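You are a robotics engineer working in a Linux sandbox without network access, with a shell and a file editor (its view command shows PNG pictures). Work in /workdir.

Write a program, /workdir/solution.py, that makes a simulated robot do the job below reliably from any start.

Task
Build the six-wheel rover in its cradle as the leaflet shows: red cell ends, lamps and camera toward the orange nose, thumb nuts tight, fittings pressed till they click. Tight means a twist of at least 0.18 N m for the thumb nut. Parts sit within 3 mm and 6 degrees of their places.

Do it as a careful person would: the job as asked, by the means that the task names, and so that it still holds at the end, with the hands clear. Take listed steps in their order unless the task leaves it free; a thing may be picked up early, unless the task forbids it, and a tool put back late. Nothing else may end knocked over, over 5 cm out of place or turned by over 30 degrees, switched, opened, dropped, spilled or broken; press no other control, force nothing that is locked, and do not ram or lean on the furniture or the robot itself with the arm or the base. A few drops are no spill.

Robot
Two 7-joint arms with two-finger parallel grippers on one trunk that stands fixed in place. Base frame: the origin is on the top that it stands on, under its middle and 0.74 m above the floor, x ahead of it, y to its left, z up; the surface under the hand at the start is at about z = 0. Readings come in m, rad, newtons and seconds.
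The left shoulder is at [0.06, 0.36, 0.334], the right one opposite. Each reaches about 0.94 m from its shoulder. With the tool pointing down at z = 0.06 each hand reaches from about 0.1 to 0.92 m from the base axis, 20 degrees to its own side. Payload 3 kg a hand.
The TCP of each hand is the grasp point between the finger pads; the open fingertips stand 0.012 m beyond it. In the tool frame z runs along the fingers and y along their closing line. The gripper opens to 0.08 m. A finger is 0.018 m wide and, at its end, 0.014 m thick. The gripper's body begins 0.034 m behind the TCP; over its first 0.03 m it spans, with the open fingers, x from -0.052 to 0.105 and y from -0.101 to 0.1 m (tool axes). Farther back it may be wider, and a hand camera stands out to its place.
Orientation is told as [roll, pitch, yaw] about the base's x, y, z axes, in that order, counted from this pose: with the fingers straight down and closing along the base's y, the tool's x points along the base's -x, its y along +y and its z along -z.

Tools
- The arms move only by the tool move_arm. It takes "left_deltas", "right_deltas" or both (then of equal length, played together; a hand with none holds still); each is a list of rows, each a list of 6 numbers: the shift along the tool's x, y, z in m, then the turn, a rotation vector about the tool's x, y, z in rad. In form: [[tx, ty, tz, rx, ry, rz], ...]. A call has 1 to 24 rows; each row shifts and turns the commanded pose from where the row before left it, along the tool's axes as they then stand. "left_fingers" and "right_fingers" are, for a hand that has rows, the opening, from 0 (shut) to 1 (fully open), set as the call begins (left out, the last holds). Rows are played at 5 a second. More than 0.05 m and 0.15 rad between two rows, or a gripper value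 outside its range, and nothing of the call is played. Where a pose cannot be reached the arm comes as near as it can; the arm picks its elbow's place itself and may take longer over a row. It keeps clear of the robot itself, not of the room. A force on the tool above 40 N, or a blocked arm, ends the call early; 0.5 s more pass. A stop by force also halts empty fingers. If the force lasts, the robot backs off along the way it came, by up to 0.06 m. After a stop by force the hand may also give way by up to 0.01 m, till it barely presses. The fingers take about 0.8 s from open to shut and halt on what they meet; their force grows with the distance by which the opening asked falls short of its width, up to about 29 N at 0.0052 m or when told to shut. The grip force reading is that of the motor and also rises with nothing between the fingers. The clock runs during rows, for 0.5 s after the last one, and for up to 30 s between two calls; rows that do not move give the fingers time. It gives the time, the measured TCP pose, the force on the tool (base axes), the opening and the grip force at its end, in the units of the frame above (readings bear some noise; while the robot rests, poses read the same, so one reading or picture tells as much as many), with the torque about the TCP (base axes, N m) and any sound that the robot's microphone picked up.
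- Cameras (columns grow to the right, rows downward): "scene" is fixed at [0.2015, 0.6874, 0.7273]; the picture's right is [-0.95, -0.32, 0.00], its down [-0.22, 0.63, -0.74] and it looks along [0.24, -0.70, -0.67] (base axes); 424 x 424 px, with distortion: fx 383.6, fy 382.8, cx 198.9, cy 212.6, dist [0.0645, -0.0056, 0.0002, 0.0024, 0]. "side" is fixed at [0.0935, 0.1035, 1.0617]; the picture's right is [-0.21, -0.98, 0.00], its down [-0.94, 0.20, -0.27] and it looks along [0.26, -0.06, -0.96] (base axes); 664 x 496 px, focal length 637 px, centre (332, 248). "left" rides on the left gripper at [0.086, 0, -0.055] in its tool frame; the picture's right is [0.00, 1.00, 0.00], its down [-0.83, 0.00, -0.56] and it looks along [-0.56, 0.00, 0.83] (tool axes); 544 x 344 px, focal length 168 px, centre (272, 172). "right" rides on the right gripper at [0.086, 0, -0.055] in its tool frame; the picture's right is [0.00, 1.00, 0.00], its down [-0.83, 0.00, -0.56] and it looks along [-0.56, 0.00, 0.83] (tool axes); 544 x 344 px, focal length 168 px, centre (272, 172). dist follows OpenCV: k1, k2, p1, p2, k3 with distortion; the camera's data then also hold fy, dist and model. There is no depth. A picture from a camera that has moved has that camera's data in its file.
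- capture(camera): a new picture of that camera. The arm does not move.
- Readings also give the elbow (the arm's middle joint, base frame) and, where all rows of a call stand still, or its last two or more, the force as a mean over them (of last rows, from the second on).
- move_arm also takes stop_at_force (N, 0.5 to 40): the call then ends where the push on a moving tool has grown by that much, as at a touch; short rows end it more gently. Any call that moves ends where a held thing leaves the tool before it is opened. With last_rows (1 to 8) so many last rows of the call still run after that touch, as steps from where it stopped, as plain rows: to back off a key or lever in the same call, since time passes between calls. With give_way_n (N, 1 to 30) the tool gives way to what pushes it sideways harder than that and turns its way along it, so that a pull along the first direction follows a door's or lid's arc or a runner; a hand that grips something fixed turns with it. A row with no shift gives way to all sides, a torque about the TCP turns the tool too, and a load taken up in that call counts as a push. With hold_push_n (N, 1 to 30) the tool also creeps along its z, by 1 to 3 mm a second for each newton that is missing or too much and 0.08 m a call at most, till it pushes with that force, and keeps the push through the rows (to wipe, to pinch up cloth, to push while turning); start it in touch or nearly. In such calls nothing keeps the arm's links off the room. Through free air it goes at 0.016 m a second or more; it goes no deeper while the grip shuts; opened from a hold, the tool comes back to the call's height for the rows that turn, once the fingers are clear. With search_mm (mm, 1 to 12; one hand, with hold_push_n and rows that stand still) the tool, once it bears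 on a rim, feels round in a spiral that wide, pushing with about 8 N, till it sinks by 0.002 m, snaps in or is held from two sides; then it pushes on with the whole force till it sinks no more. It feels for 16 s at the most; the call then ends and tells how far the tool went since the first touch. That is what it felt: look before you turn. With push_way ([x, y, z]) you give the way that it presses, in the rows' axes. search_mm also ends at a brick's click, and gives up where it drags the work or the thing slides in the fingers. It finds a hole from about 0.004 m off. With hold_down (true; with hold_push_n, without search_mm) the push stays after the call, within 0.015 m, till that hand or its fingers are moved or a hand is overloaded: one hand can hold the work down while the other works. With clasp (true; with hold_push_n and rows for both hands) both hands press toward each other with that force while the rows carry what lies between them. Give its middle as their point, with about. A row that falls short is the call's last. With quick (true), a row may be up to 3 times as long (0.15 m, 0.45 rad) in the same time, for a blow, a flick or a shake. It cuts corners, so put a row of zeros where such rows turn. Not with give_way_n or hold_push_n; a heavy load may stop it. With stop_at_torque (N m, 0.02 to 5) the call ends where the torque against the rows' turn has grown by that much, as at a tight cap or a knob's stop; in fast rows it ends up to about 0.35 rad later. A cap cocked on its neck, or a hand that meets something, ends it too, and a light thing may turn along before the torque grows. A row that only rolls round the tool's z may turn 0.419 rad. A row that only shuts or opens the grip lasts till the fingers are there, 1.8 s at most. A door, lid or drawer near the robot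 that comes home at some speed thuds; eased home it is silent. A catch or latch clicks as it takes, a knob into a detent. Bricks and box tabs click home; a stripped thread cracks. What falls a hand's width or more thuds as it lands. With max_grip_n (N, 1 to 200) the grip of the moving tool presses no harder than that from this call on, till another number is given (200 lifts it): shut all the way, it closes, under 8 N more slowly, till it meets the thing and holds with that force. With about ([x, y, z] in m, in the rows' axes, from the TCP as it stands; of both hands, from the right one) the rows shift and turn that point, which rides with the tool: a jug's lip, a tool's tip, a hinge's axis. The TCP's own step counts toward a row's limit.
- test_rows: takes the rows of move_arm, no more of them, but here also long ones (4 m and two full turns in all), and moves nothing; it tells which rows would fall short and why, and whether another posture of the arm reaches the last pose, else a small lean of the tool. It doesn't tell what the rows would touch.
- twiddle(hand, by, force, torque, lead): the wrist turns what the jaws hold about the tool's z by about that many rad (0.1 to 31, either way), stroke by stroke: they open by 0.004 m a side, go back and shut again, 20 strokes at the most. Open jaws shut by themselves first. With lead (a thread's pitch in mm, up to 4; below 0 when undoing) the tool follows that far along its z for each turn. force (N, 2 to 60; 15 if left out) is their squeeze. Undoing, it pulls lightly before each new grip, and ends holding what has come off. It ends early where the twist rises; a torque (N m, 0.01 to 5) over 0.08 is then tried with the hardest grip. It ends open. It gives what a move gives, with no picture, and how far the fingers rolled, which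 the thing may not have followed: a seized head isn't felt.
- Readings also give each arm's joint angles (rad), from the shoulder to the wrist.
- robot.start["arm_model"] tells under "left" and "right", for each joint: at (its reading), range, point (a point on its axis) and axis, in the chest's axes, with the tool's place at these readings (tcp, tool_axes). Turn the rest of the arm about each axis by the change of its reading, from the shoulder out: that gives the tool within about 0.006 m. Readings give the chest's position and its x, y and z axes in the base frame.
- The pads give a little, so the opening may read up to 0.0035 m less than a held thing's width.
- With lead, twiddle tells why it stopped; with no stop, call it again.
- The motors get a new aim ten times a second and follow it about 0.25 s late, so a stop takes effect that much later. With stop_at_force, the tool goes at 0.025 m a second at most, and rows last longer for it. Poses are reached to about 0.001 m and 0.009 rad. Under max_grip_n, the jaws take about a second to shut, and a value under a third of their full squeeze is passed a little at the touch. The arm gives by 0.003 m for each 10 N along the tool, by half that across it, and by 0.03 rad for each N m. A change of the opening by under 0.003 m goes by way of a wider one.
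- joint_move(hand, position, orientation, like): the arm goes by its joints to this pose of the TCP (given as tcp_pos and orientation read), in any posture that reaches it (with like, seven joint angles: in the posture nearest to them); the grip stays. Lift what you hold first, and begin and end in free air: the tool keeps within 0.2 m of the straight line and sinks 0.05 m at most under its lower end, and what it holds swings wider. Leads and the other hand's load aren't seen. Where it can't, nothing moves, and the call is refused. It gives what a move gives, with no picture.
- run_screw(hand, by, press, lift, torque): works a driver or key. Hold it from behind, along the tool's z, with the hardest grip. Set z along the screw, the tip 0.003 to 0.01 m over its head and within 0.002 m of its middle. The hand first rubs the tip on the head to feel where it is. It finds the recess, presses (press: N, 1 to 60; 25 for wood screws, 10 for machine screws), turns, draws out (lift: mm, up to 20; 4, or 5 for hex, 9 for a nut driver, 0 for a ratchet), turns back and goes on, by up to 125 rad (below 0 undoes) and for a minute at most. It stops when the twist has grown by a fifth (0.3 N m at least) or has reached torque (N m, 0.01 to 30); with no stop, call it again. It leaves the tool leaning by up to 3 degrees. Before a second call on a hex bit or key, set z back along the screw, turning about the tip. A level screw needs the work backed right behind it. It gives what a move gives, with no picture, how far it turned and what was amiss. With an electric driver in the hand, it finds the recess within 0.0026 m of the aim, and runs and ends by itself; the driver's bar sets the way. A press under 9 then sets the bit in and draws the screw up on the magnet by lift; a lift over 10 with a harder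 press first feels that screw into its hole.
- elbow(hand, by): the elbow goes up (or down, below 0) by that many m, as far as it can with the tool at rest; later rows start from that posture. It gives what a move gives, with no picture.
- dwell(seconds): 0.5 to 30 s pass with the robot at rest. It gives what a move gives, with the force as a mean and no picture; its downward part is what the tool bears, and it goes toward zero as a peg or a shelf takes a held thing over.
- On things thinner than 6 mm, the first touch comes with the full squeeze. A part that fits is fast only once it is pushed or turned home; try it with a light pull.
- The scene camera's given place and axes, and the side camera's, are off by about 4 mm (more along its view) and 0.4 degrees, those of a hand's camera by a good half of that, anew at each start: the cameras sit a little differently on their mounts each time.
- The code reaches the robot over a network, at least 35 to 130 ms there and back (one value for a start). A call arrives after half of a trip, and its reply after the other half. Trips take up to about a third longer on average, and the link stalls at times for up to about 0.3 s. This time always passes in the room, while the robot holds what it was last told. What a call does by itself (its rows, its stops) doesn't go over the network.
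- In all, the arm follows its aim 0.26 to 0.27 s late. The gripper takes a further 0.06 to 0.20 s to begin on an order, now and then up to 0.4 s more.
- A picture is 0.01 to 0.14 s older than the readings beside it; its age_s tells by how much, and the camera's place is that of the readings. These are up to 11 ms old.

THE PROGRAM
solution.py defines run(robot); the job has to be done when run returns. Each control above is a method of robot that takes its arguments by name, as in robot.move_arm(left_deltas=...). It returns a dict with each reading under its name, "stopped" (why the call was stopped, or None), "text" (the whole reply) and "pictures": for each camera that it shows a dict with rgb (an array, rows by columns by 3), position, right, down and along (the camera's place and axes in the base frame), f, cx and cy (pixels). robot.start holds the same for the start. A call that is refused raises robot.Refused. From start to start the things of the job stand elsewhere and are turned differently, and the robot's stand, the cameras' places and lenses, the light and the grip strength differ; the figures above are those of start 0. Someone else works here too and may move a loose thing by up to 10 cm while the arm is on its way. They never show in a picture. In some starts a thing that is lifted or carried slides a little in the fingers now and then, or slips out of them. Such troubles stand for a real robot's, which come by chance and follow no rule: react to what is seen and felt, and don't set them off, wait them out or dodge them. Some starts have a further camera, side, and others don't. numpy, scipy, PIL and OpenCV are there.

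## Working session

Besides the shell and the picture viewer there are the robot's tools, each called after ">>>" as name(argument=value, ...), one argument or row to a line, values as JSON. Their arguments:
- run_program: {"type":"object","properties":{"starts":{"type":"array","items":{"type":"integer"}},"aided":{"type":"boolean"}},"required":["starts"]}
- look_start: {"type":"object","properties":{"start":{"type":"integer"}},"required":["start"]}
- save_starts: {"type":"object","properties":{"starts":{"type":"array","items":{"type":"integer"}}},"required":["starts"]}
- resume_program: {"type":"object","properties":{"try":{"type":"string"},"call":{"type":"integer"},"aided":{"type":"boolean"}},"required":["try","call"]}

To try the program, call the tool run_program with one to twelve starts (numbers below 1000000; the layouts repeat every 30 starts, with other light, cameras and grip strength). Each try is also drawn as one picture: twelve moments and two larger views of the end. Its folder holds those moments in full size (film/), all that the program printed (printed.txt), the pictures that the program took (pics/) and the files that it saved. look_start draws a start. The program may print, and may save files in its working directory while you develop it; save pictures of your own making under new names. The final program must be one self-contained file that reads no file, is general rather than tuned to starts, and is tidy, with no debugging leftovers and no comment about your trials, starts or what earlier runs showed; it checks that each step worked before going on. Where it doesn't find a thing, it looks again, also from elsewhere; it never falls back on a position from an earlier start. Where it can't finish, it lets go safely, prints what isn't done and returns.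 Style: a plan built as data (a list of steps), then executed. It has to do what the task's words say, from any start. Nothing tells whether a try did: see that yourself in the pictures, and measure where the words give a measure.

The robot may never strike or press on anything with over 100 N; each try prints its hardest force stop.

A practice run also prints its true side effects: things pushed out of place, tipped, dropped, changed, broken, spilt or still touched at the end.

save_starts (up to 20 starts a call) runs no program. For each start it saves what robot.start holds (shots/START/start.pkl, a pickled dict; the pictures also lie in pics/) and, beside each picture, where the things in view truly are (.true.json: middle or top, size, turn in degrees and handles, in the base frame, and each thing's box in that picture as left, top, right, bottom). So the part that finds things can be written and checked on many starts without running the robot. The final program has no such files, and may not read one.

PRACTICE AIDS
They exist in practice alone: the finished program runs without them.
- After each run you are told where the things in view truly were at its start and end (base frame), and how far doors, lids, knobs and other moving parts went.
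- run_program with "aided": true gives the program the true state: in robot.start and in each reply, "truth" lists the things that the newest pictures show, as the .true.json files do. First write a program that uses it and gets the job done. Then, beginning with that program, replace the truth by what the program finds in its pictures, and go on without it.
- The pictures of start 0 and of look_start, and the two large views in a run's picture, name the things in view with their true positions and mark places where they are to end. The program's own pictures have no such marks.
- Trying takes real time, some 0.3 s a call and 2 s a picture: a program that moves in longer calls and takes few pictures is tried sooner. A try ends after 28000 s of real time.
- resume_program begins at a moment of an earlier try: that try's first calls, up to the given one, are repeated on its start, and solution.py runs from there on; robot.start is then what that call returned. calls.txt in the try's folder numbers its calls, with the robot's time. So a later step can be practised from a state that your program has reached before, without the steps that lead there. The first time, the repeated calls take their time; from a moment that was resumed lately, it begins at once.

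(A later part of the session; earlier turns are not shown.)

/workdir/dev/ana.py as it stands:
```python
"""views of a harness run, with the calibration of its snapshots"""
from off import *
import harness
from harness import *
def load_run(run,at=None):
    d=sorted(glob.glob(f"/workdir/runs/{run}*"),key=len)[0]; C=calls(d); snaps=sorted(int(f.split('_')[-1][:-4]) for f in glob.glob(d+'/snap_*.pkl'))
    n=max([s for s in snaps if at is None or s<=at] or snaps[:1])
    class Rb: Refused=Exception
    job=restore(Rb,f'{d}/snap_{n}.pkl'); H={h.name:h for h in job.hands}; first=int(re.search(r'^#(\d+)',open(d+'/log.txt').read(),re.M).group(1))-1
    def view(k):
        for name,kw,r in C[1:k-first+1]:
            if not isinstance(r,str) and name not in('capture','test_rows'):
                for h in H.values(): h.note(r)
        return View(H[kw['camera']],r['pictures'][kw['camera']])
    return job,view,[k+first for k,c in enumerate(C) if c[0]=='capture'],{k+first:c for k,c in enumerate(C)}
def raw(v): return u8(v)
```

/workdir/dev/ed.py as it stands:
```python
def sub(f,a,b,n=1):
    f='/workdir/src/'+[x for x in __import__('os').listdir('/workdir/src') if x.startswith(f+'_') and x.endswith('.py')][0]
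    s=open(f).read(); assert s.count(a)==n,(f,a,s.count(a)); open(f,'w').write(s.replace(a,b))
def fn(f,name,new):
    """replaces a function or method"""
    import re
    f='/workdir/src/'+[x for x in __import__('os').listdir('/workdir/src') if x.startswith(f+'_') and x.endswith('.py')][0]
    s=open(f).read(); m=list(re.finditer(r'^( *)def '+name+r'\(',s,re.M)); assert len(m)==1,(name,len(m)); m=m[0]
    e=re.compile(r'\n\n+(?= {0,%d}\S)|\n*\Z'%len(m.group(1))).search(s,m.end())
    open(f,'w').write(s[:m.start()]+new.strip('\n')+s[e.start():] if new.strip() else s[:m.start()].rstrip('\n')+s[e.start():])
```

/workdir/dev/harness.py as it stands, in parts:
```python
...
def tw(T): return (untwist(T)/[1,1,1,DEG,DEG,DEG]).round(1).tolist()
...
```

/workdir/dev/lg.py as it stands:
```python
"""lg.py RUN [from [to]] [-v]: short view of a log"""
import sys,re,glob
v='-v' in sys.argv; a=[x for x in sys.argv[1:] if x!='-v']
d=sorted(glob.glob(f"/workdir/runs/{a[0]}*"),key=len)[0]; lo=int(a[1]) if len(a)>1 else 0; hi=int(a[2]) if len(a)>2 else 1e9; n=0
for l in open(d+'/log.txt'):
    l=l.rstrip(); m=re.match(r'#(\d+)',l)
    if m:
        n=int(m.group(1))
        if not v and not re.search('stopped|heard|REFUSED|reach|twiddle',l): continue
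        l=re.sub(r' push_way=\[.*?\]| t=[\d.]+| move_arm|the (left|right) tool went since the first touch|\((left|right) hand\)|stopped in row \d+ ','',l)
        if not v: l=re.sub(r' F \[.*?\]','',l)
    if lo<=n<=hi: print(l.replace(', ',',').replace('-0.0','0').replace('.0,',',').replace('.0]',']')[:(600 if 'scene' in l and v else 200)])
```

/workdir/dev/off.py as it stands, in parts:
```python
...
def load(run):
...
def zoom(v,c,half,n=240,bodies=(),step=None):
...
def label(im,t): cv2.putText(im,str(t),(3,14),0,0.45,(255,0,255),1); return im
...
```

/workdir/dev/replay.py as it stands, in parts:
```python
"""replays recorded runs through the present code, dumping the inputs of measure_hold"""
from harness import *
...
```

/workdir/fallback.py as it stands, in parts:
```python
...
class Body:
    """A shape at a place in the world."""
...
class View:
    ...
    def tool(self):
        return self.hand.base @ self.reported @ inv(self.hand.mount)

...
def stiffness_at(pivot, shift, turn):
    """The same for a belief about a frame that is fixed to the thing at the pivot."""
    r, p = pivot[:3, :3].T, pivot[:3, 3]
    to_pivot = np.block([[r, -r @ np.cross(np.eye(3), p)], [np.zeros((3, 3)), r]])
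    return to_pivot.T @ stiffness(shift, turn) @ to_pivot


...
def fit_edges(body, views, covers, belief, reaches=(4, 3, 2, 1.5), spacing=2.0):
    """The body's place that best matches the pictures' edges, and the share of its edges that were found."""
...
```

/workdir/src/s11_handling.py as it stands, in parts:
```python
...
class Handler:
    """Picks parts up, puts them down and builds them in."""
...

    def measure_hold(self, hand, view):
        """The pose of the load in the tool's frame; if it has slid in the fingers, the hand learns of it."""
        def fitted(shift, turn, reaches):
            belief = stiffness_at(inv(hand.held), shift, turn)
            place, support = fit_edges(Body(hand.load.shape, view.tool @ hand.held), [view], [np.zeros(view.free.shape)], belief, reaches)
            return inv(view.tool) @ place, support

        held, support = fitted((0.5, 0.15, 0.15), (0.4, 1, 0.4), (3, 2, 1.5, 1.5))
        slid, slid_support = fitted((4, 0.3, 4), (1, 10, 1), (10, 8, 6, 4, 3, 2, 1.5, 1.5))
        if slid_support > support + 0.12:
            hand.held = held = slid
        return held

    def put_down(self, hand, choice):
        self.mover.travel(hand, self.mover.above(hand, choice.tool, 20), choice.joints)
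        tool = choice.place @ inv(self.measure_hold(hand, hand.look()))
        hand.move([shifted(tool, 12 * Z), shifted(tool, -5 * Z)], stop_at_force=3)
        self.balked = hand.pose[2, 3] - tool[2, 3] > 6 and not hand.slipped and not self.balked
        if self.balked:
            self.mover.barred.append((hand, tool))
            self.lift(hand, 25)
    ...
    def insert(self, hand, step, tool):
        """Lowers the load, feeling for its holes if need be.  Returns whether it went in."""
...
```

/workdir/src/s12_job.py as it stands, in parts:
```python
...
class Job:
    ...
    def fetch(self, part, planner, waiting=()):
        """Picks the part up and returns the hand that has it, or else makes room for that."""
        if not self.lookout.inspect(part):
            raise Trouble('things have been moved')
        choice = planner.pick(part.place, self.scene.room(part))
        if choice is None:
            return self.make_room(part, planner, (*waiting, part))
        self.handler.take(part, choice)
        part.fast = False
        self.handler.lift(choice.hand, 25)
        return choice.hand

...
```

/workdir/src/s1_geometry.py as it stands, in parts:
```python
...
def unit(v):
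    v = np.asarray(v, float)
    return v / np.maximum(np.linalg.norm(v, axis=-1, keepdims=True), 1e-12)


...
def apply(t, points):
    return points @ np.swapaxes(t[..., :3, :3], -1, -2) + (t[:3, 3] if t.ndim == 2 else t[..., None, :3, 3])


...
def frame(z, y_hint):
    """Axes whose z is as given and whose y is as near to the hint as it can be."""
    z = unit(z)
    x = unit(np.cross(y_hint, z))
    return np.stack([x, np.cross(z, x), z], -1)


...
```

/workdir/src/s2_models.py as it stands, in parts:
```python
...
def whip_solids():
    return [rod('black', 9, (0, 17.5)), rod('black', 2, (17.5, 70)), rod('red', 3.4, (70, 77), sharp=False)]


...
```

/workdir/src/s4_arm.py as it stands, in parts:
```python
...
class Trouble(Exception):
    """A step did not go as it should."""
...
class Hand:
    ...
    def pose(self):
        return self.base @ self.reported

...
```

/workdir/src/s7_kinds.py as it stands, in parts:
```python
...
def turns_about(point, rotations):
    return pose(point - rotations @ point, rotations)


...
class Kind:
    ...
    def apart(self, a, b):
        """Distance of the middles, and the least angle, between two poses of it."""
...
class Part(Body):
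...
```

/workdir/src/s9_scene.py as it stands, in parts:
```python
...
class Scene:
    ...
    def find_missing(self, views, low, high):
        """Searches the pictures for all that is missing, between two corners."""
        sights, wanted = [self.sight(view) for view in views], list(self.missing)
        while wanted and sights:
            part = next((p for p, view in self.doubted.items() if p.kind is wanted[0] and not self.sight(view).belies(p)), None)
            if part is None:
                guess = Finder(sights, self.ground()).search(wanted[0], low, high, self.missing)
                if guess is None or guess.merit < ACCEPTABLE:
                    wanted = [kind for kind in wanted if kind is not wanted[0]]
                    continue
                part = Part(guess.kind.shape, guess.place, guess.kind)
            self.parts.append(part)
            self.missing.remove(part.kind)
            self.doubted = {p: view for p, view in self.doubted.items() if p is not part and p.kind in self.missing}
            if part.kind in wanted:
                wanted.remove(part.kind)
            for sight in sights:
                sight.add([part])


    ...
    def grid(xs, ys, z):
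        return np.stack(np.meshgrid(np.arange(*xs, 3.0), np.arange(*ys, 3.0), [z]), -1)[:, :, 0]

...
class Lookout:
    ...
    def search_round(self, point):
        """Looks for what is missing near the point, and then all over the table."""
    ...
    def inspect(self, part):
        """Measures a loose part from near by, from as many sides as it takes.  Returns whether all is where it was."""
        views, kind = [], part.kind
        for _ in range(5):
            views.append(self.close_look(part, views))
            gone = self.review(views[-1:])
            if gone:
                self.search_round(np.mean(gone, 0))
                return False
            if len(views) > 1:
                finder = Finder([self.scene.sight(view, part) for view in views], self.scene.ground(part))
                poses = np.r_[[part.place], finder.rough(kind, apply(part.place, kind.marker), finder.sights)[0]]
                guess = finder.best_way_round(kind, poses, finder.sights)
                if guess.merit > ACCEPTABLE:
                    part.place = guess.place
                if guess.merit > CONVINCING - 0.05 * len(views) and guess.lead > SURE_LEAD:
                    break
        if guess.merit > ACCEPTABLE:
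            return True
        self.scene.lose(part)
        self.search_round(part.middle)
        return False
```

```bash
cd /workdir/dev && cat > /tmp/w9.py <<'E'
import sys; sys.path.insert(0,'/workdir/dev')
from ana import *
K={k.name:k for k in CONTENTS}; ims=[]
for f,ns in (('15',(503,481,455)),('13',(503,481)),('20',(779,)),('12',(566,592))):
  for s in pickle.load(open(f'/workdir/v/holds/035_start{f}.pkl','rb')):
    if s['n'] in ns:
        kind,v,held=K[s['kind']],s['view'],s['held']; B=Body(kind.shape,v.tool@held)
        ims.append((s['kind'],label(zoom(v,apply(B.place,kind.middle),kind.radius*0.95,280,[B],2.5),f"{f} {s['n']}")))
grid([i for k,i in sorted(ims,key=lambda a:a[0])],4)
E
python /tmp/w9.py
```

```text
(no output)
```

View /workdir/v/a.png

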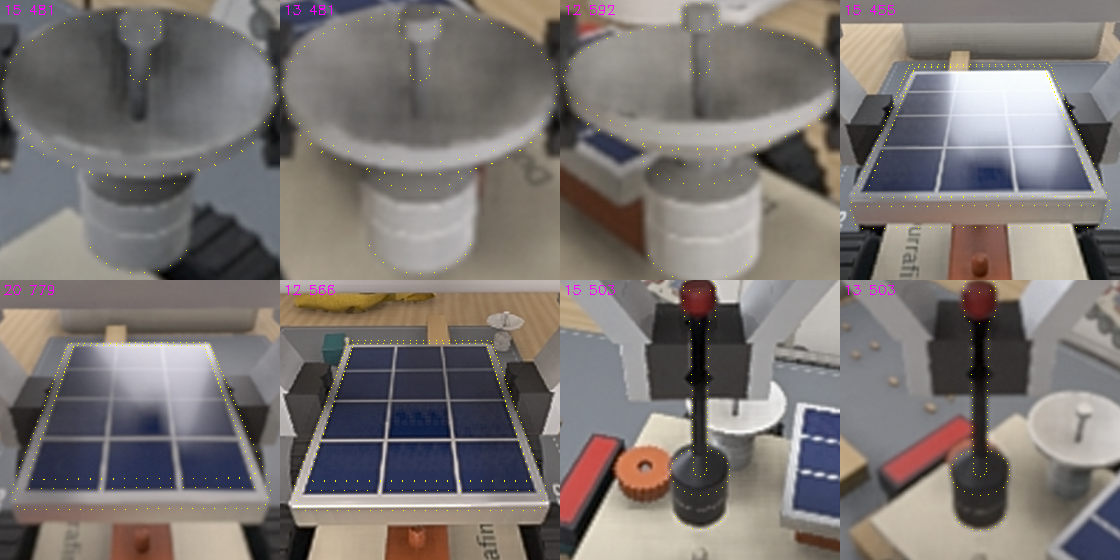

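```bash
cd /workdir && python dev/ins.py "solar panel dish whip thumb nut mast camera" 035 | cut -c1-170; python dev/lg.py 035_start12 553 570 | grep "guess\|take\|fit" | cut -c1-120;  python dev/lg.py 035_start20 765 783 | grep "guess\|take\|fit" | cut -c1-120
```

```text
thumb nut
   10#471 r t0 w24 (0.9,0.0,5.5) tight True [ 2.   0.3 44.8] h-1.0
   10#553 r t0 w24 (-0.6,0.6,13.1) (0.8,-0.9,7.1) tight True [-0.5  1.2 46.7] h-0.3
   12#488 r t0 w24 (-0.4,-0.2,5.9) tight True [ 0.1 -0.2 45.5] h0.5
   12#512 r t0 w24 (0.4,-0.7,9.6) (2.5,2.7,2.9) tight True [ 3.7  3.  42.5] h0.5
   13#357 l t0 w24 (1.5,-0.6,6.1) tight True [ 3.1 -0.7 45.5] h1.0
   13#410 r t0 w24 (-0.2,-0.6,5.8) tight True [ 1.1  1.5 44.6] h1.0
   15#378 r t0 w24 (-0.5,-0.0,6.1) tight True [ 0.5 -0.9 45.8] h0.7
   15#408 l t0 w24 (0.6,1.6,11.8) (-2.3,-0.3,5.6) tight True [-2.1 -0.3 48.3] h-0.5
   2#496 l t0 w24 (0.1,0.8,5.5) tight True [ 0.9 -1.4 44.9] h0.7
   2#519 l t0 w24 (-0.2,0.2,15.5) (1.7,-2.2,9.4) (1.6,-2.2,9.3)
   2#548 l t0 w24 (0.3,1.0,15.3) (1.8,-2.7,8.8) (1.7,-2.9,8.8)
   2#578 l t0 w24 (0.5,-0.0,14.7) (1.5,3.0,8.3) tight True [ 2.   5.2 52.8] h0.0
   20#641 l t0 w24 (-1.1,1.3,12.2) (1.4,0.4,6.3) tight True [ 0.8 -0.3 45.9] h0.8
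   20#667 r t0 w24 (0.2,1.2,5.3) tight True [ 1.7  0.8 43.5] h0.9
   9#557 r t0 w24 (0.1,0.8,5.8) tight True [ 0.2  0.7 45.6] h0.4
   9#586 l t0 w24 (-1.0,0.0,6.0) tight True [-1.6  1.4 51.1] h0.3
solar panel
   10#610 l t0 w55 (-1.4,0.2,5.8) snap (-1.9,-0.0,-0.2) h0.5
   12#568 r t0 w55 snap (0.6,0.0,0.3) h0.5
   13#458 r t0 w55 snap (-0.3,0.0,-0.3) h0.5
   15#457 r t0 w55 snap (1.0,0.7,1.6) h0.2
   2#623 l t0 w55 snap (0.7,-0.3,-0.2) h0.5
   20#783 r t0 w55 (-1.4,-0.1,9.1) snap (0.6,0.7,1.0) h0.2
   9#634 r t0 w55 (0.3,0.7,10.5) snap (3.0,-0.1,2.3) h0.3
dish
   10#635 l t30 w42 snap (0.3,-0.6,0.4) h1.4
   12#594 l t10 w42 (0.2,-0.5,7.1) snap (-0.6,-0.7,0.7) h1.0
   13#485 l t0 w42 snap (-0.8,-1.2,1.3) h0.8
   15#483 l t0 w42 snap (0.3,0.3,-0.2) h0.2
   2#650 r t0 w42 (0.8,0.7,9.6) snap (-0.8,-0.7,1.4) h0.6
   20#811 l t10 w42 (1.4,0.7,9.1) snap (-0.9,-1.5,1.3) h0.6
   9#661 l t0 w42 snap (-0.1,-0.3,1.0) h1.2
whip
   10#655 l t0 w4 snap (0.4,0.2,3.4) h0.3
   12#618 l t0 w4 (0.6,0.1,11.8) snap (-1.6,1.6,3.1) h0.3
   13#507 l t0 w4 snap (1.0,-0.4,2.6) h0.4
   15#505 r t0 w4 snap (0.2,0.6,3.9) h0.7
   2#673 r t0 w4 (-0.8,0.5,12.1) snap (0.2,0.4,4.0) h0.1
   20#834 r t0 w4 snap (0.3,0.2,-0.2) h0.2
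   9#683 r t0 w4 (-0.4,0.7,12.2) snap (-0.8,-0.0,3.9) h0.3
mast
   10#675 l t0 w11 snap (0.4,0.6,0.8) h0.6
   12#639 l t0 w11 snap (0.4,0.6,-0.1) h0.0
   13#527 l t0 w11 snap (0.3,-0.1,0.0) h0.4
   15#526 r t0 w11 snap (-0.6,-0.0,-0.5) h0.5
   2#698 l t0 w11 snap (1.3,0.1,-0.1) h0.6
   20#858 l t0 w11 snap (1.3,0.5,-0.5) h0.5
   9#760 l t0 w11 snap (0.8,-0.5,-0.1) h0.5
camera
   10#703 r t1 w24 snap (-0.4,0.4,1.4) h0.5
   12#659 l t0 w42 snap (0.7,0.5,0.5) h0.8
   13#548 l t10 w42 snap (-0.5,0.2,1.3) h0.6
   15#554 l t0 w42 snap (-0.6,0.5,1.4) h0.5
   2#720 l t10 w24 snap (0.6,-0.4,1.0) h0.4
   20#883 l t0 w42 snap (-0.3,0.4,1.2) h0.8
   9#786 r t50 w42 snap (0.0,0.1,1.5) h1.0
  fit take sup 0.63 [1.4,0.4,0,0,0,-0.1]
  fit fitted sup 0.64 [-0.7,0.1,-0.1,-0.1,-0.3,-0.3]
  fit fitted sup 0.86 [3.5,0.2,-0.2,0.1,-0.4,-0.4]
  fit measure_rover sup 0.75 [0.3,0,0,0,0,0]
  fit fitted sup 0.85 [0,0,0,0,0,0]
  fit fitted sup 0.85 [0,0,0,0.1,0,0]
  fit measure_rover sup 0.69 [0,0,0,0,0,0]
  guess solar panel [288,166,21] up [04  0.    1.  ] m 0.95 s 0.81 lead 999
> take solar panel right c=0.03 tilt 2 w=55.4 g=[0,0,16] at [288,166,11] up [04  0.    1.  ]
  fit take sup 0.82 [0,-0.2,0,0.1,0.2,0.8]
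  fit fitted sup 0.45 [0.2,-0.1,0.1,0.1,-0.9,-0.1]
  fit fitted sup 0.76 [1.6,-0.2,-0.4,0.9,-4,1.2]
  fit measure_rover sup 0.83 [-0.3,0.3,0,0,0,0.4]
  fit fitted sup 0.76 [0,0,0,0.1,0,0]
  fit fitted sup 0.76 [0,0,0,0.1,-0.1,0.1]
  fit measure_rover sup 0.81 [0.1,0.1,0,0,0,0]
  fit fitted sup 0.77 [0,0,0,0,0,0]
  fit fitted sup 0.78 [0,0,0,0.1,0,0]
  fit measure_rover sup 0.73 [0,0,0,0,0,0]
```

```bash
cd /workdir && cat > /tmp/e6.py <<'E'
import sys; sys.path.insert(0,'/workdir/dev')
from ed import *
sub('s2',"rod('black', 9, (0, 17.5)), rod('black', 2, (17.5, 70))","rod('black', 9, (0, 20)), rod('black', 2, (20, 70))")
fn('s11','measure_hold','''
    def measure_hold(self, hand, view):
        """The pose of the load in the tool's frame; if it has slid or swung in the fingers, the hand learns of it."""
        def fitted(start, shift, turn, reaches):
            belief = stiffness_at(inv(start) @ pose(r=frame(down, Y)), shift, turn)
            place, support = fit_edges(Body(hand.load.shape, view.tool @ start), [view], [np.zeros(view.free.shape)], belief, reaches)
            return inv(view.tool) @ place, support

        def merit(fit):
            shift, turn = gap(inv(fit[0]), inv(hand.held))
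            return (fit[1] - 0.1 - 0.008 * shift - 0.4 * turn) * (fit[1] > 0.55)

        down = unit(-view.tool[2, :3] * (1, 0, 1))
        held, support = fitted(hand.held, (0.5, 0.15, 0.25), (0.4, 1, 0.4), (3, 2, 1.5, 1.5))
        slips = [pose(way * down) for way in range(-6, 20, 3)] + [pose(r=rot(Y * angle * DEG)) for angle in (-16, -8, 8, 16)]
        slid = max((fitted(slip @ hand.held, (0.8, 0.2, 2), (0.6, 4, 0.6), (4, 3, 2, 1.5, 1.5)) for slip in slips), key=merit)
        if merit(slid) > support:
            hand.held = held = slid[0]
        return held
''')
sub('s9',"""                part = Part(guess.kind.shape, guess.place, guess.kind)
""","""                same = [p for p in self.doubted if p.kind is guess.kind and p.kind.apart(p.place, guess.place) < (4,)]
                part = same[0] if same else Part(guess.kind.shape, guess.place, guess.kind)
                part.place = guess.place
""")
sub('s9',"""Returns whether all is where it was.\"\"\"""","""Returns whether it is still there.\"\"\"""")
sub('s9',"""                self.search_round(np.mean(gone, 0))
                return False
""","""                self.search_round(np.mean(gone, 0))
            if part not in self.scene.parts:
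                return False
""")
sub('s12',"raise Trouble('things have been moved')","raise Trouble(f'the {part.kind.name} is not where it was')")
E
python /tmp/e6.py; cat > /tmp/w8.py <<'E'
import sys; sys.path.insert(0,'/workdir/dev')
from ana import *
K={k.name:k for k in CONTENTS}
class O: pass
n=0
for f in sys.argv[1:]:
  for s in pickle.load(open(f'/workdir/v/holds/035_start{f}.pkl','rb')):
    kind,view,held=K[s['kind']],s['view'],s['held']
    if kind is NUT and held[2,2]>0: held=held@turns_about(kind.middle,rot(np.pi*X))
    h=O(); h.load=kind; h.held=held; Handler.measure_hold(None,h,view); n+=1
    x=tw(h.held@inv(held))
    if h.held is not held and (np.linalg.norm(x[:3])>2.2 or abs(x[4])>3.5): print(f,s['n'],s['kind'],s['who'],x)
E
cd dev; (python /tmp/w8.py 2 20 10 0 & python /tmp/w8.py 9 12 13 15; wait)
```

```text
2 673 whip offer [0.2, -0.0, 4.5, -0.0, -3.6, 0.0]
20 477 yellow wheel put_down [2.7, 0.2, -2.1, -0.5, -2.7, 0.8]
20 809 dish offer [0.1, -0.1, -1.3, 0.4, 3.8, 0.0]
10 289 yellow wheel offer [0.4, -0.3, -2.0, -0.0, -3.7, -0.2]
10 633 dish offer [-0.2, 0.1, 0.9, -0.6, -5.5, 0.3]
9 632 solar panel offer [0.9, -0.3, 3.0, 0.3, 1.0, 0.0]
9 704 mast offer [0.7, -0.1, 8.6, 0.1, 2.8, -0.1]
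9 716 mast put_down [0.3, -0.1, 12.2, -0.1, 1.3, 0.2]
12 75 cell put_down [-0.4, 0.1, 1.1, -0.1, -16.8, -0.0]
12 300 yellow wheel offer [0.3, 0.0, 1.5, 0.1, -4.1, -0.2]
12 346 yellow wheel put_down [3.0, 0.1, -2.0, 0.1, 0.5, 0.1]
12 365 yellow wheel offer [1.3, -0.0, -2.3, 0.0, -0.9, -0.2]
12 414 lamp bar offer [-0.8, -0.0, 2.8, -0.1, -0.5, 0.1]
12 566 solar panel offer [3.1, 0.2, 0.0, 0.0, -0.8, -0.3]
13 201 yellow wheel offer [-0.0, -0.0, -5.0, 0.0, 2.3, 0.1]
15 67 cell offer [-0.3, 0.0, 2.3, -0.1, -3.9, 0.0]
15 552 camera offer [0.3, 0.1, -0.9, -0.3, -4.0, 0.1]
```

```bash
cd /workdir; ls; wc -l src/*; cat dev/build.py; cat dev/stub.py; ls runs | tail -12
```

```text
dev
fallback.py
pics
runs
shots
solution.py
src
start0
tools
v
      0 src/__pycache__
      6 src/head.txt
    336 src/s10_planning.py
    187 src/s11_handling.py
    173 src/s12_job.py
    243 src/s1_geometry.py
    145 src/s2_models.py
    193 src/s3_vision.py
    191 src/s4_arm.py
    122 src/s5_room.py
    195 src/s6_motion.py
    205 src/s7_kinds.py
    244 src/s8_finding.py
    272 src/s9_scene.py
   2512 total
"""build.py [out]: the self-contained program"""
import glob,re,sys
fs=sorted(glob.glob('/workdir/src/s*.py'),key=lambda f:int(re.search(r'/s(\d+)_',f).group(1)))
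head=open('/workdir/src/head.txt').read()
body='\n\n\n'.join('\n'.join(l for l in open(f).read().split('\n') if '# SECTION' not in l).strip('\n') for f in fs)
open(sys.argv[1] if len(sys.argv)>1 else '/workdir/solution.py','w').write(head+body+'\n')
import sys; sys.path.insert(0,'/workdir/dev')
from harness import make
run=make()
031_start23
032_start3
033_start3
034_start0
035_start0
035_start10
035_start12
035_start13
035_start15
035_start2
035_start20
035_start9wc: src/__pycache__: Is a directory
```

```bash
cd /workdir; cat dev/harness.py; cat src/head.txt; cat src/s12_job.py; cat src/s11_handling.py
```

```text
"""development harness: logs, snapshots, resume"""
import sys,re,os,json,pickle,builtins,traceback,resource,io; sys.path[:0]=['/workdir/src','/workdir/dev']
os.environ['OMP_NUM_THREADS']=os.environ['OPENBLAS_NUM_THREADS']='1'
import s12_job,s11_handling,s9_scene,s8_finding,s10_planning
from s12_job import *
from rec import *
np.set_printoptions(suppress=True,precision=2,linewidth=200)
KINDS=list(dict.fromkeys(CONTENTS))
def shared(robot): return [robot]+KINDS+[k.shape for k in KINDS]+PLAN
def dump(obj,robot,path):
    ids={id(o):i for i,o in enumerate(shared(robot))}
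    class P(pickle.Pickler):
        def persistent_id(s,o): return ids.get(id(o))
    P(open(path,'wb')).dump(obj)
def restore(robot,path):
    class U(pickle.Unpickler):
        def persistent_load(s,i): return shared(robot)[i]
    job=U(open(path,'rb')).load(); sc=job.scene; sc.bare=Relief().with_bodies([sc.furniture]); return job
def snapshot(job,rb):
    sc=job.scene; bare,rooms=sc.bare,sc.rooms; sc.bare,sc.rooms=None,{}
    dump(job,rb,f'snap_{rb.n}.pkl'); sc.bare,sc.rooms=bare,rooms
I=lambda v:np.round(v).astype(int).tolist()
tl=lambda T:np.arccos(-T[2,2].clip(-1,1))/DEG
def tw(T): return (untwist(T)/[1,1,1,DEG,DEG,DEG]).round(1).tolist()
def watch(cls,name,before=None,after=None):
    fn=getattr(cls,name)
    def w(*a,**k):
        if before: before(*a,**k)
        r=fn(*a,**k)
        if after: after(r,*a,**k)
        return r
    setattr(cls,name,w)
def instrument(rb):
    say=rb.say
    def fitlog(r,body,views,*a,**k):
        who=sys._getframe(2).f_code.co_name.replace('<genexpr>','seat'); P=views[-1].tool if who=='fitted' else pose(apply(body.place,body.shape.centres.mean(0)))
        say('  fit',who,'sup %.2f'%r[1],tw(inv(P)@r[0]@inv(body.place)@P))
    watch(s11_handling,'fit_edges',after=fitlog)
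    watch(Job,'advance',before=lambda j,st:(snapshot(j,rb),say(f'== #{rb.n} {st} cpu {time.process_time():.0f}')))
    watch(Finder,'best_way_round',after=lambda g,*a:sys._getframe(2).f_code.co_name=='inspect' and say('  guess',g.kind.name,I(apply(g.place,g.kind.middle)),'up',g.place[2,:3].round(2),'m %.2f s %.2f lead %.0f'%(g.match,g.support,min(g.lead,999))))
    def pre(sc,*a): rb.had=list(sc.parts)
    watch(Scene,'find_missing',before=pre,after=lambda r,sc,*a:say('  scene +',[(p.kind.name,I(p.middle)) for p in sc.parts if p not in rb.had],'missing',[k.name for k in sc.missing]))
    watch(Scene,'lose',before=lambda sc,p:say('  lose',p.kind.name,I(p.middle),sys._getframe(2).f_code.co_name))
    ch=lambda c:f'{c.hand.name} c={c.cost:.2f} tilt {tl(c.tool):.0f} w={c.width:.1f} g={I((inv(c.place)@c.tool)[:3,3])} at {I(c.place[:3,3])} up {c.place[2,:3].round(2)}'
    watch(Handler,'take',before=lambda s,p,c:say('> take',p.kind.name,ch(c)))
    watch(Handler,'put_down',before=lambda s,h,c:say('> put',ch(c)))
    watch(Handler,'shove',before=lambda s,p,c:say('> shove',p.kind.name,ch(c),I(c.stroke)))
    watch(Handler,'offer',before=lambda s,h,st,c:say('> offer',ch(c)))
    watch(s9_scene,'fit_edges',after=fitlog)
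    watch(Scene,'height_in_seat',after=lambda r,*a,**k:say('  height %.1f'%r))
    watch(Mover,'route',after=lambda r,m,h,*a:len(r)>2 and say('  route via',len(r)-2))
    def ins(s,h,st,tool,*a): rb.goal=(h,tool); say('> insert from',(h.pose-tool)[:3,3].round(1))
    watch(Handler,'insert',before=ins,after=lambda r,*a:setattr(rb,'goal',None))
    rb.goal=None
    watch(Hand,'move',after=lambda r,h,*a,**k:rb.goal and say('  rel',(h.pose-rb.goal[1])[:3,3].round(1),'F',h.force.round(1),'T',h.torque.round(2)))
    watch(Handler,'tighten',after=lambda r,s,h,tool:say('  tight',r,(h.pose-tool)[:3,3].round(1)))
def make(resume=None,until=None):
    def run(robot):
        rb=Rec(robot); out=builtins.print; instrument(rb); notes=[]
        def quiet(*a,**k):
            if 'file' in k: return out(*a,**k)
            rb.say('!!',*a); notes.append(' '.join(map(str,a)))
        builtins.print=quiet
        try:
            if resume:
                d,n=resume; job=restore(rb,f'/workdir/runs/{d}/snap_{n}.pkl'); rb.n=n
                for h in job.hands:
                    if 'left_tcp_pos' in robot.start: h.note(robot.start)
                try:
                    for step in job.not_done()[:until]: job.carry_out(step)
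                except Trouble as t: print('Giving up',t)
                if not until: job.finish()
            else: s12_job.run(rb)
        except Exception: rb.say(traceback.format_exc()); notes.append('CRASH '+traceback.format_exc().strip().split('\n')[-1])
        finally: builtins.print=out
        done=sum(n.startswith('Done') for n in notes); rest=[n for n in notes if not n.startswith(('Done','Not done'))]
        msg=f'done {done} troubles {len(rest)} t={rb.t:.0f} cpu {time.process_time():.0f} mem {resource.getrusage(0).ru_maxrss//1024} '+(rest[-1][:100] if rest and done<19 else '')
        rb.say('END',msg); print(msg)
    return run
"""Builds the six-wheel rover in its cradle.

The leaflet's steps are the list PLAN.  The hands' cameras find the cradle and the parts by matching models of them
to the pictures.  For each step a part is measured from near by, picked up in a hold that also suits its seat, and
pushed or screwed home; the click or the twist, and a picture, tell whether that worked.
"""
from s11_handling import *  # SECTION

# ======================================================================================
# The job.
# ======================================================================================

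ROUNDS_PER_STEP, NEIGHBOURHOOD = 20, 125.0
FIRST_IDEA = pose((300, 0, 0), rot(-90 * DEG * Z))  # of the cradle in the base frame: as near as it may stand


class Job:
    def __init__(self, robot):
        self.hands = [Hand(robot, name) for name in ('left', 'right')]
        for hand in self.hands:
            hand.base = inv(FIRST_IDEA)
        self.scene = Scene(self.hands)
        self.mover = Mover(robot, self.hands, self.scene)
        self.lookout, self.handler = Lookout(self.mover, self.scene), Handler(self.mover, self.scene)

    def planner(self, kind, step=None):
        return Planner(self.mover, self.scene, kind, step)

    def not_done(self):
        return [step for step in PLAN if all(part.step is not step for part in self.scene.parts)]

    def begin(self):
        """Draws the hands back from the wall and its shelf, and looks round."""
        for hand in self.hands:
            x, _, z = hand.reported[:3, 3]
            back = shifted(hand.reported, min(450 - x, 0) * X)
            hand.move([hand.base @ back, hand.base @ shifted(back, max(340 - z, 0) * Z)], opening=FULL_OPENING)
        self.lookout.survey()

    def unload(self, away_from=()):
        """Puts down what the hands hold, and looks for what they have lost."""
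        for hand in self.hands:
            if hand.load and not hand.slipped and hand.opening > 1:
                choice = self.planner(hand.load.kind).put_down(hand, away_from)
                if choice is None:
                    raise Trouble(f'there is nowhere to put the {hand.load.kind.name} down')
                self.handler.put_down(hand, choice)
            elif hand.load:
                part, hand.load = hand.load, None
                self.scene.lose(part)
                self.handler.lift(hand, 30)
                self.lookout.search_round(hand.pose[:3, 3])

    def fetch(self, part, planner, waiting=()):
        """Picks the part up and returns the hand that has it, or else makes room for that."""
        if not self.lookout.inspect(part):
            raise Trouble(f'the {part.kind.name} is not where it was')
        choice = planner.pick(part.place, self.scene.room(part))
        if choice is None:
            return self.make_room(part, planner, (*waiting, part))
        self.handler.take(part, choice)
        part.fast = False
        self.handler.lift(choice.hand, 25)
        return choice.hand

    def make_room(self, part, planner, waiting):
        """Takes away what is in the way of the part, or pushes the part into the open: where no finger gets, with the mast."""
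        others = sorted((other for other in self.scene.loose() if other not in waiting and len(waiting) < 3),
                        key=lambda other: np.linalg.norm(other.middle - part.middle))
        blockers, mast = [other for other in planner.blockers(part) if other in others], [other for other in others if other.kind is MAST]
        choice = None if blockers else planner.shove(part, self.hands)
        if choice is None:
            for other in blockers or [other for other in others if np.linalg.norm(other.middle - part.middle) < NEIGHBOURHOOD]:
                return self.move_aside(other, waiting)
        if choice is None and mast:
            hand = self.fetch(mast[0], self.planner(MAST), waiting)
            if hand is None:
                return
            choice = planner.shove(part, [hand])
        if choice is None:
            raise Trouble(f'the {part.kind.name} cannot be got at')
        self.handler.shove(part, choice)

    def move_aside(self, part, waiting=()):
        if self.fetch(part, self.planner(part.kind), waiting):
            self.unload([other.middle for other in waiting])

    def in_the_way(self, step, planner):
        """A loose part that lies on the step's seat, keeps the hands from that, or could not be picked up once it is taken."""
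        built, on_seat = Body(step.kind.shape, self.scene.seat(step)), self.scene.on_seat(step)
        distances = {part: np.linalg.norm((part.middle - built.place[:3, 3])[:2]) for part in self.scene.loose()}
        near = [part for part, distance in distances.items() if distance < 170]
        if not planner.seat_is_free:
            return min(near, key=lambda part: distances[part] - 4 * part.middle[2], default=None)
        for part in near:
            if part.kind is not step.kind:
                if part in on_seat or not self.planner(part.kind).pick(part.place, self.scene.room(part, added=[built])):
                    return part

    def secure(self, part, step, planner):
        """Finishes the step with a part that already stands in line with the seat.  Returns whether it does."""
        views = [self.lookout.close_look(part, [])]
        views.append(self.lookout.close_look(part, views))
        self.scene.measure_rover(step, views)
        height, seat = self.scene.height_in_seat(part, step, views, (0, 4, 8)), self.scene.seat(step)
        if height < SEEN_IN and part.fast:
            part.place, part.step = seat, step
        elif np.isfinite(height):
            part.place = shifted(seat, height * Z)
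            choice = planner.pick(part.place, self.scene.room(part))
            if choice is None:
                raise Trouble(f'the {part.kind.name} cannot be got at in its seat')
            self.handler.take(part, choice)
            self.handler.make_fast(choice.hand, step, shifted(choice.hand.pose, -height * Z), again=True)
        return np.isfinite(height)

    def advance(self, step):
        """Does the step, or the next thing that it needs."""
        self.unload()
        if all(part.kind is not step.kind for part in self.scene.loose()):
            self.lookout.search_table()
        parts = [part for part in self.scene.loose() if part.kind is step.kind]
        if not parts:
            raise Trouble(f'no {step.kind.name} is to be seen')
        planner, on_seat = self.planner(step.kind, step), self.scene.on_seat(step)
        obstacle = self.in_the_way(step, planner)
        if obstacle:
            return self.move_aside(obstacle)
        if on_seat and self.secure(on_seat[0], step, planner):
            return
        parts = on_seat or parts
        picks = [planner.pick(part.place, self.scene.room(part)) for part in parts]
        hand = self.fetch(parts[np.argmin([pick.cost if pick else np.inf for pick in picks])], planner)
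        if hand and planner.fitting(hand):
            self.handler.build_in(hand, step, planner)
        elif hand:
            choice = planner.put_down(hand)
            if choice:
                self.handler.put_down(hand, choice)

    def carry_out(self, step):
        for _ in range(ROUNDS_PER_STEP):
            try:
                self.advance(step)
            except SETBACKS as trouble:
                print(f'In {step}: {trouble}.')
            if step not in self.not_done():
                return print(f'Done: {step}.')
        raise Trouble(f'{step} does not succeed')

    def build(self):
        """Carries out the plan, and once more those steps of it that do not hold at the end."""
        for _ in range(3):
            for step in self.not_done():
                self.carry_out(step)
            self.lookout.check_rover()
            if not self.not_done():
                return

    def finish(self):
        """Leaves the hands empty and clear of all."""
        for _ in range(3):
            with noting_trouble():
                self.unload()
        for hand in self.hands * 2:
            with noting_trouble():
                self.mover.park(hand)
        for step in self.not_done():
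            print(f'Not done: {step}.')


def run(robot):
    job = Job(robot)
    try:
        job.begin()
        job.build()
    except SETBACKS as trouble:
        print(f'Giving up: {trouble}.')
    job.finish()
from s10_planning import *  # SECTION

# ======================================================================================
# Handling the parts.
# ======================================================================================

HOVER, TOUCH, PUSH = 45.0, 5.0, 20.0    # mm before a grasp; N at a touch and to push a part home
SEEN_IN, FELT_IN = 2.0, 4.2             # mm over its seat, at most, for a part that is in
FEELING_STEP = 2.5                      # mm a row
TIGHT, NUT_PITCH, NUT_RUN_IN = 0.25, 1.25, 8.5      # N m; mm a turn; mm over its seat once it is on the stud


class Handler:
    """Picks parts up, puts them down and builds them in."""

    def __init__(self, mover, scene):
        self.mover, self.scene = mover, scene
        self.balked = False     # the last try to put a part down ended too high

    def withdraw(self, hand, part):
        """Draws the open fingers off the part."""
        hand.move(self.way_off(hand, part, hand.pose), stop_at_force=GUARD)

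    def lift(self, hand, by):
        if not hand.move([self.mover.above(hand, hand.pose, by)], stop_at_force=2 * GUARD):
            raise Trouble(f'the {hand.name} hand was stopped: {hand.stopped}')

    def let_go(self, hand):
        """Opens the fingers as far as there is room, and draws them back."""
        part, play = hand.load, self.scene.room().play(hand.pose, hand.width)
        hand.set_fingers(hand.width + 2 * play)
        part.place, hand.load = hand.pose @ hand.held, None
        self.withdraw(hand, part)

    def way_off(self, hand, part, tool):
        """Two poses: back along the fingers till they are clear of the part, and from there straight up."""
        backs, points = np.array([22, 33, 45, 60, 75, 90]), hand.points()
        poses = tool @ pose(-np.outer(backs, Z))
        free = max(1, np.cumprod(self.scene.room(part).tight.clearance(poses, points) > -0.5).sum())
        clear = Relief().with_bodies([part]).grown(2, 2).clearance(poses[:free], points) > 0
        last = clear.argmax() if clear.any() else free - 1
        return [poses[last], self.mover.above(hand, poses[last], max(HOVER - backs[last], 1))]

    def take(self, part, choice):
        hand = choice.hand
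        hand.set_fingers(choice.width + 2 * self.scene.room(part).play(choice.tool, choice.width))
        back, hover = self.way_off(hand, part, choice.tool)
        self.mover.travel(hand, hover, choice.joints)
        view = hand.look()
        belief = stiffness_at(inv(part.place) @ pose(part.middle), (2, 2, 0.1), (0.3, 0.3, 4))
        place, support = fit_edges(part, [view], [self.scene.cover(view, part)], belief, (5, 4, 3, 2, 1.5))
        shift, turn = part.kind.apart(part.place, place)
        if support < 0.3 or shift > 5 or turn > 0.15 or self.scene.sight(view).belies(part):
            raise Trouble(f'the {part.kind.name} is no longer where it was')
        (back, tool), part.place = place @ inv(part.place) @ [back, choice.tool], place
        opening = hand.opening
        arrived = hand.move([back, tool], stop_at_force=TOUCH) or gap(hand.pose, tool)[0] < 2
        if arrived:
            hand.set_fingers(0)
        if not arrived or not hand.grips(choice.width):
            trouble = f'shut to {hand.opening:.0f} mm on' if arrived else 'did not get down to'
            self.mover.misses.append(tool)
            if 'out of reach' in hand.text:
                self.mover.barred.append((hand, tool))
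            hand.set_fingers(opening)
            hand.move([back, hover], stop_at_force=GUARD)
            raise Trouble(f'the fingers {trouble} the {part.kind.name}')
        along_pads = twist(untwist(inv(hand.pose) @ tool) * (1, 0, 1, 0, 1, 0))
        hand.load, hand.held, hand.width = part, along_pads @ inv(choice.tool) @ choice.place, choice.width

    def measure_hold(self, hand, view):
        """The pose of the load in the tool's frame; if it has slid or swung in the fingers, the hand learns of it."""
        def fitted(start, shift, turn, reaches):
            belief = stiffness_at(inv(start) @ pose(r=frame(down, Y)), shift, turn)
            place, support = fit_edges(Body(hand.load.shape, view.tool @ start), [view], [np.zeros(view.free.shape)], belief, reaches)
            return inv(view.tool) @ place, support

        def merit(fit):
            shift, turn = gap(inv(fit[0]), inv(hand.held))
            return (fit[1] - 0.1 - 0.008 * shift - 0.4 * turn) * (fit[1] > 0.55)

        down = unit(-view.tool[2, :3] * (1, 0, 1))
        held, support = fitted(hand.held, (0.5, 0.15, 0.25), (0.4, 1, 0.4), (3, 2, 1.5, 1.5))
        slips = [pose(way * down) for way in range(-6, 20, 3)] + [pose(r=rot(Y * angle * DEG)) for angle in (-16, -8, 8, 16)]
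        slid = max((fitted(slip @ hand.held, (0.8, 0.2, 2), (0.6, 4, 0.6), (4, 3, 2, 1.5, 1.5)) for slip in slips), key=merit)
        if merit(slid) > support:
            hand.held = held = slid[0]
        return held

    def put_down(self, hand, choice):
        self.mover.travel(hand, self.mover.above(hand, choice.tool, 20), choice.joints)
        tool = choice.place @ inv(self.measure_hold(hand, hand.look()))
        hand.move([shifted(tool, 12 * Z), shifted(tool, -5 * Z)], stop_at_force=3)
        self.balked = hand.pose[2, 3] - tool[2, 3] > 6 and not hand.slipped and not self.balked
        if self.balked:
            self.mover.barred.append((hand, tool))
            self.lift(hand, 25)
            raise Trouble(f'something is in the way where the {hand.load.kind.name} was to be put down')
        self.let_go(hand)

    def shove(self, part, choice):
        hand = choice.hand
        if not hand.load:
            hand.set_fingers(0)
        self.mover.travel(hand, self.mover.above(hand, choice.tool, 30), choice.joints)
        if hand.move([choice.tool, shifted(choice.tool, choice.stroke)], stop_at_force=TOUCH):
            part.place = choice.place
        else:
            self.mover.barred.append((hand, choice.tool))
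        hand.move([shifted(hand.pose, -2 * unit(choice.stroke))])
        self.lift(hand, 30)

    def offer(self, hand, step, choice):
        """Brings the load close over its seat, and returns the tool's pose for having it in."""
        turn, views = inv(self.scene.seat(step)) @ choice.place, []
        clear = 2.5 - min(self.scene.room().easy.clearance(choice.place[None], step.kind.cloud)[0], -11.5)
        self.mover.travel(hand, shifted(choice.tool, (clear + 25) * Z), choice.joints)
        for height in (clear, clear - 1, clear - 2):
            views.append(hand.look())
            hand_held = self.measure_hold(hand, views[-1])
            self.scene.measure_rover(step, views[-2:])
            tool = self.scene.seat(step) @ turn @ inv(hand_held)
            if not hand.grips(hand.width) or np.any(np.array(gap(tool, choice.tool)) > (14, 0.35)):
                raise Trouble(f'the {step.kind.name} has slid in the fingers')
            aside = np.linalg.norm((hand.pose @ hand_held - self.scene.seat(step))[:2, 3])
            if len(views) > 1 and aside < 1.5:
                break
            self.mover.glide(hand, [shifted(tool, height * Z)], stop_at_force=GUARD)
        return tool

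    def insert(self, hand, step, tool):
        """Lowers the load, feeling for its holes if need be.  Returns whether it went in."""
        def height():
            return hand.pose[2, 3] - tool[2, 3]

        def is_in():
            return hand.clicks > clicks or height() < (NUT_RUN_IN if fastening == 'screw' else FELT_IN)

        clicks, fastening, caught_at = hand.clicks, step.kind.fastening, np.inf
        hand.move([shifted(tool, (height() - 2) * Z), shifted(tool, -4 * Z)], step=FEELING_STEP, stop_at_force=1.4 * TOUCH)
        while not is_in() and not hand.slipped and height() < caught_at - 5:
            caught_at = height()
            hand.push_down(PUSH if fastening == 'click' else PUSH / 2, search_mm=4)
        if fastening == 'click' and hand.clicks == clicks and is_in() and not hand.slipped:
            hand.push_down(PUSH)
        if hand.slipped:
            raise Trouble(f'the {step.kind.name} left the fingers')
        return is_in()

    def tighten(self, hand, tool):
        """Runs the nut that the hand holds down its stud.  Returns whether it got tight at its seat."""
        part, tight = hand.load, False
        for _ in range(4):
            hand.twiddle(by=31, force=30, torque=TIGHT, lead=NUT_PITCH)
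            tight = 'rose to the torque' in hand.text
            if tight or 'on nothing' in hand.text:
                break
        part.place, hand.load = hand.pose @ hand.held, None
        self.withdraw(hand, part)
        return tight

    def build_in(self, hand, step, planner):
        """Takes the load to its seat and makes it fast there."""
        for _ in range(3):
            choice = planner.fitting(hand)
            if choice is None:
                raise Trouble(f'the {step.kind.name} cannot be brought to its seat in this hold')
            if self.make_fast(hand, step, self.offer(hand, step, choice)):
                return
        raise Trouble(f'the {step.kind.name} does not go in')

    def make_fast(self, hand, step, tool, again=False):
        """Pushes or screws the load home and lets go of it, or else lifts it off.  Returns whether it went in.

        What is pushed home again may have clicked the first time."""
        part, clicks = hand.load, hand.clicks
        if not self.insert(hand, step, tool):
            self.lift(hand, 20)
            return False
        if part.kind.fastening == 'screw':
            part.fast = self.tighten(hand, tool)
        else:
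            self.let_go(hand)
            part.fast = part.kind.fastening == 'set' or hand.clicks > clicks or again
        if part.fast and self.scene.height_in_seat(part, step, [hand.look()]) < SEEN_IN:
            part.place, part.step = self.scene.seat(step), step
        return True
```

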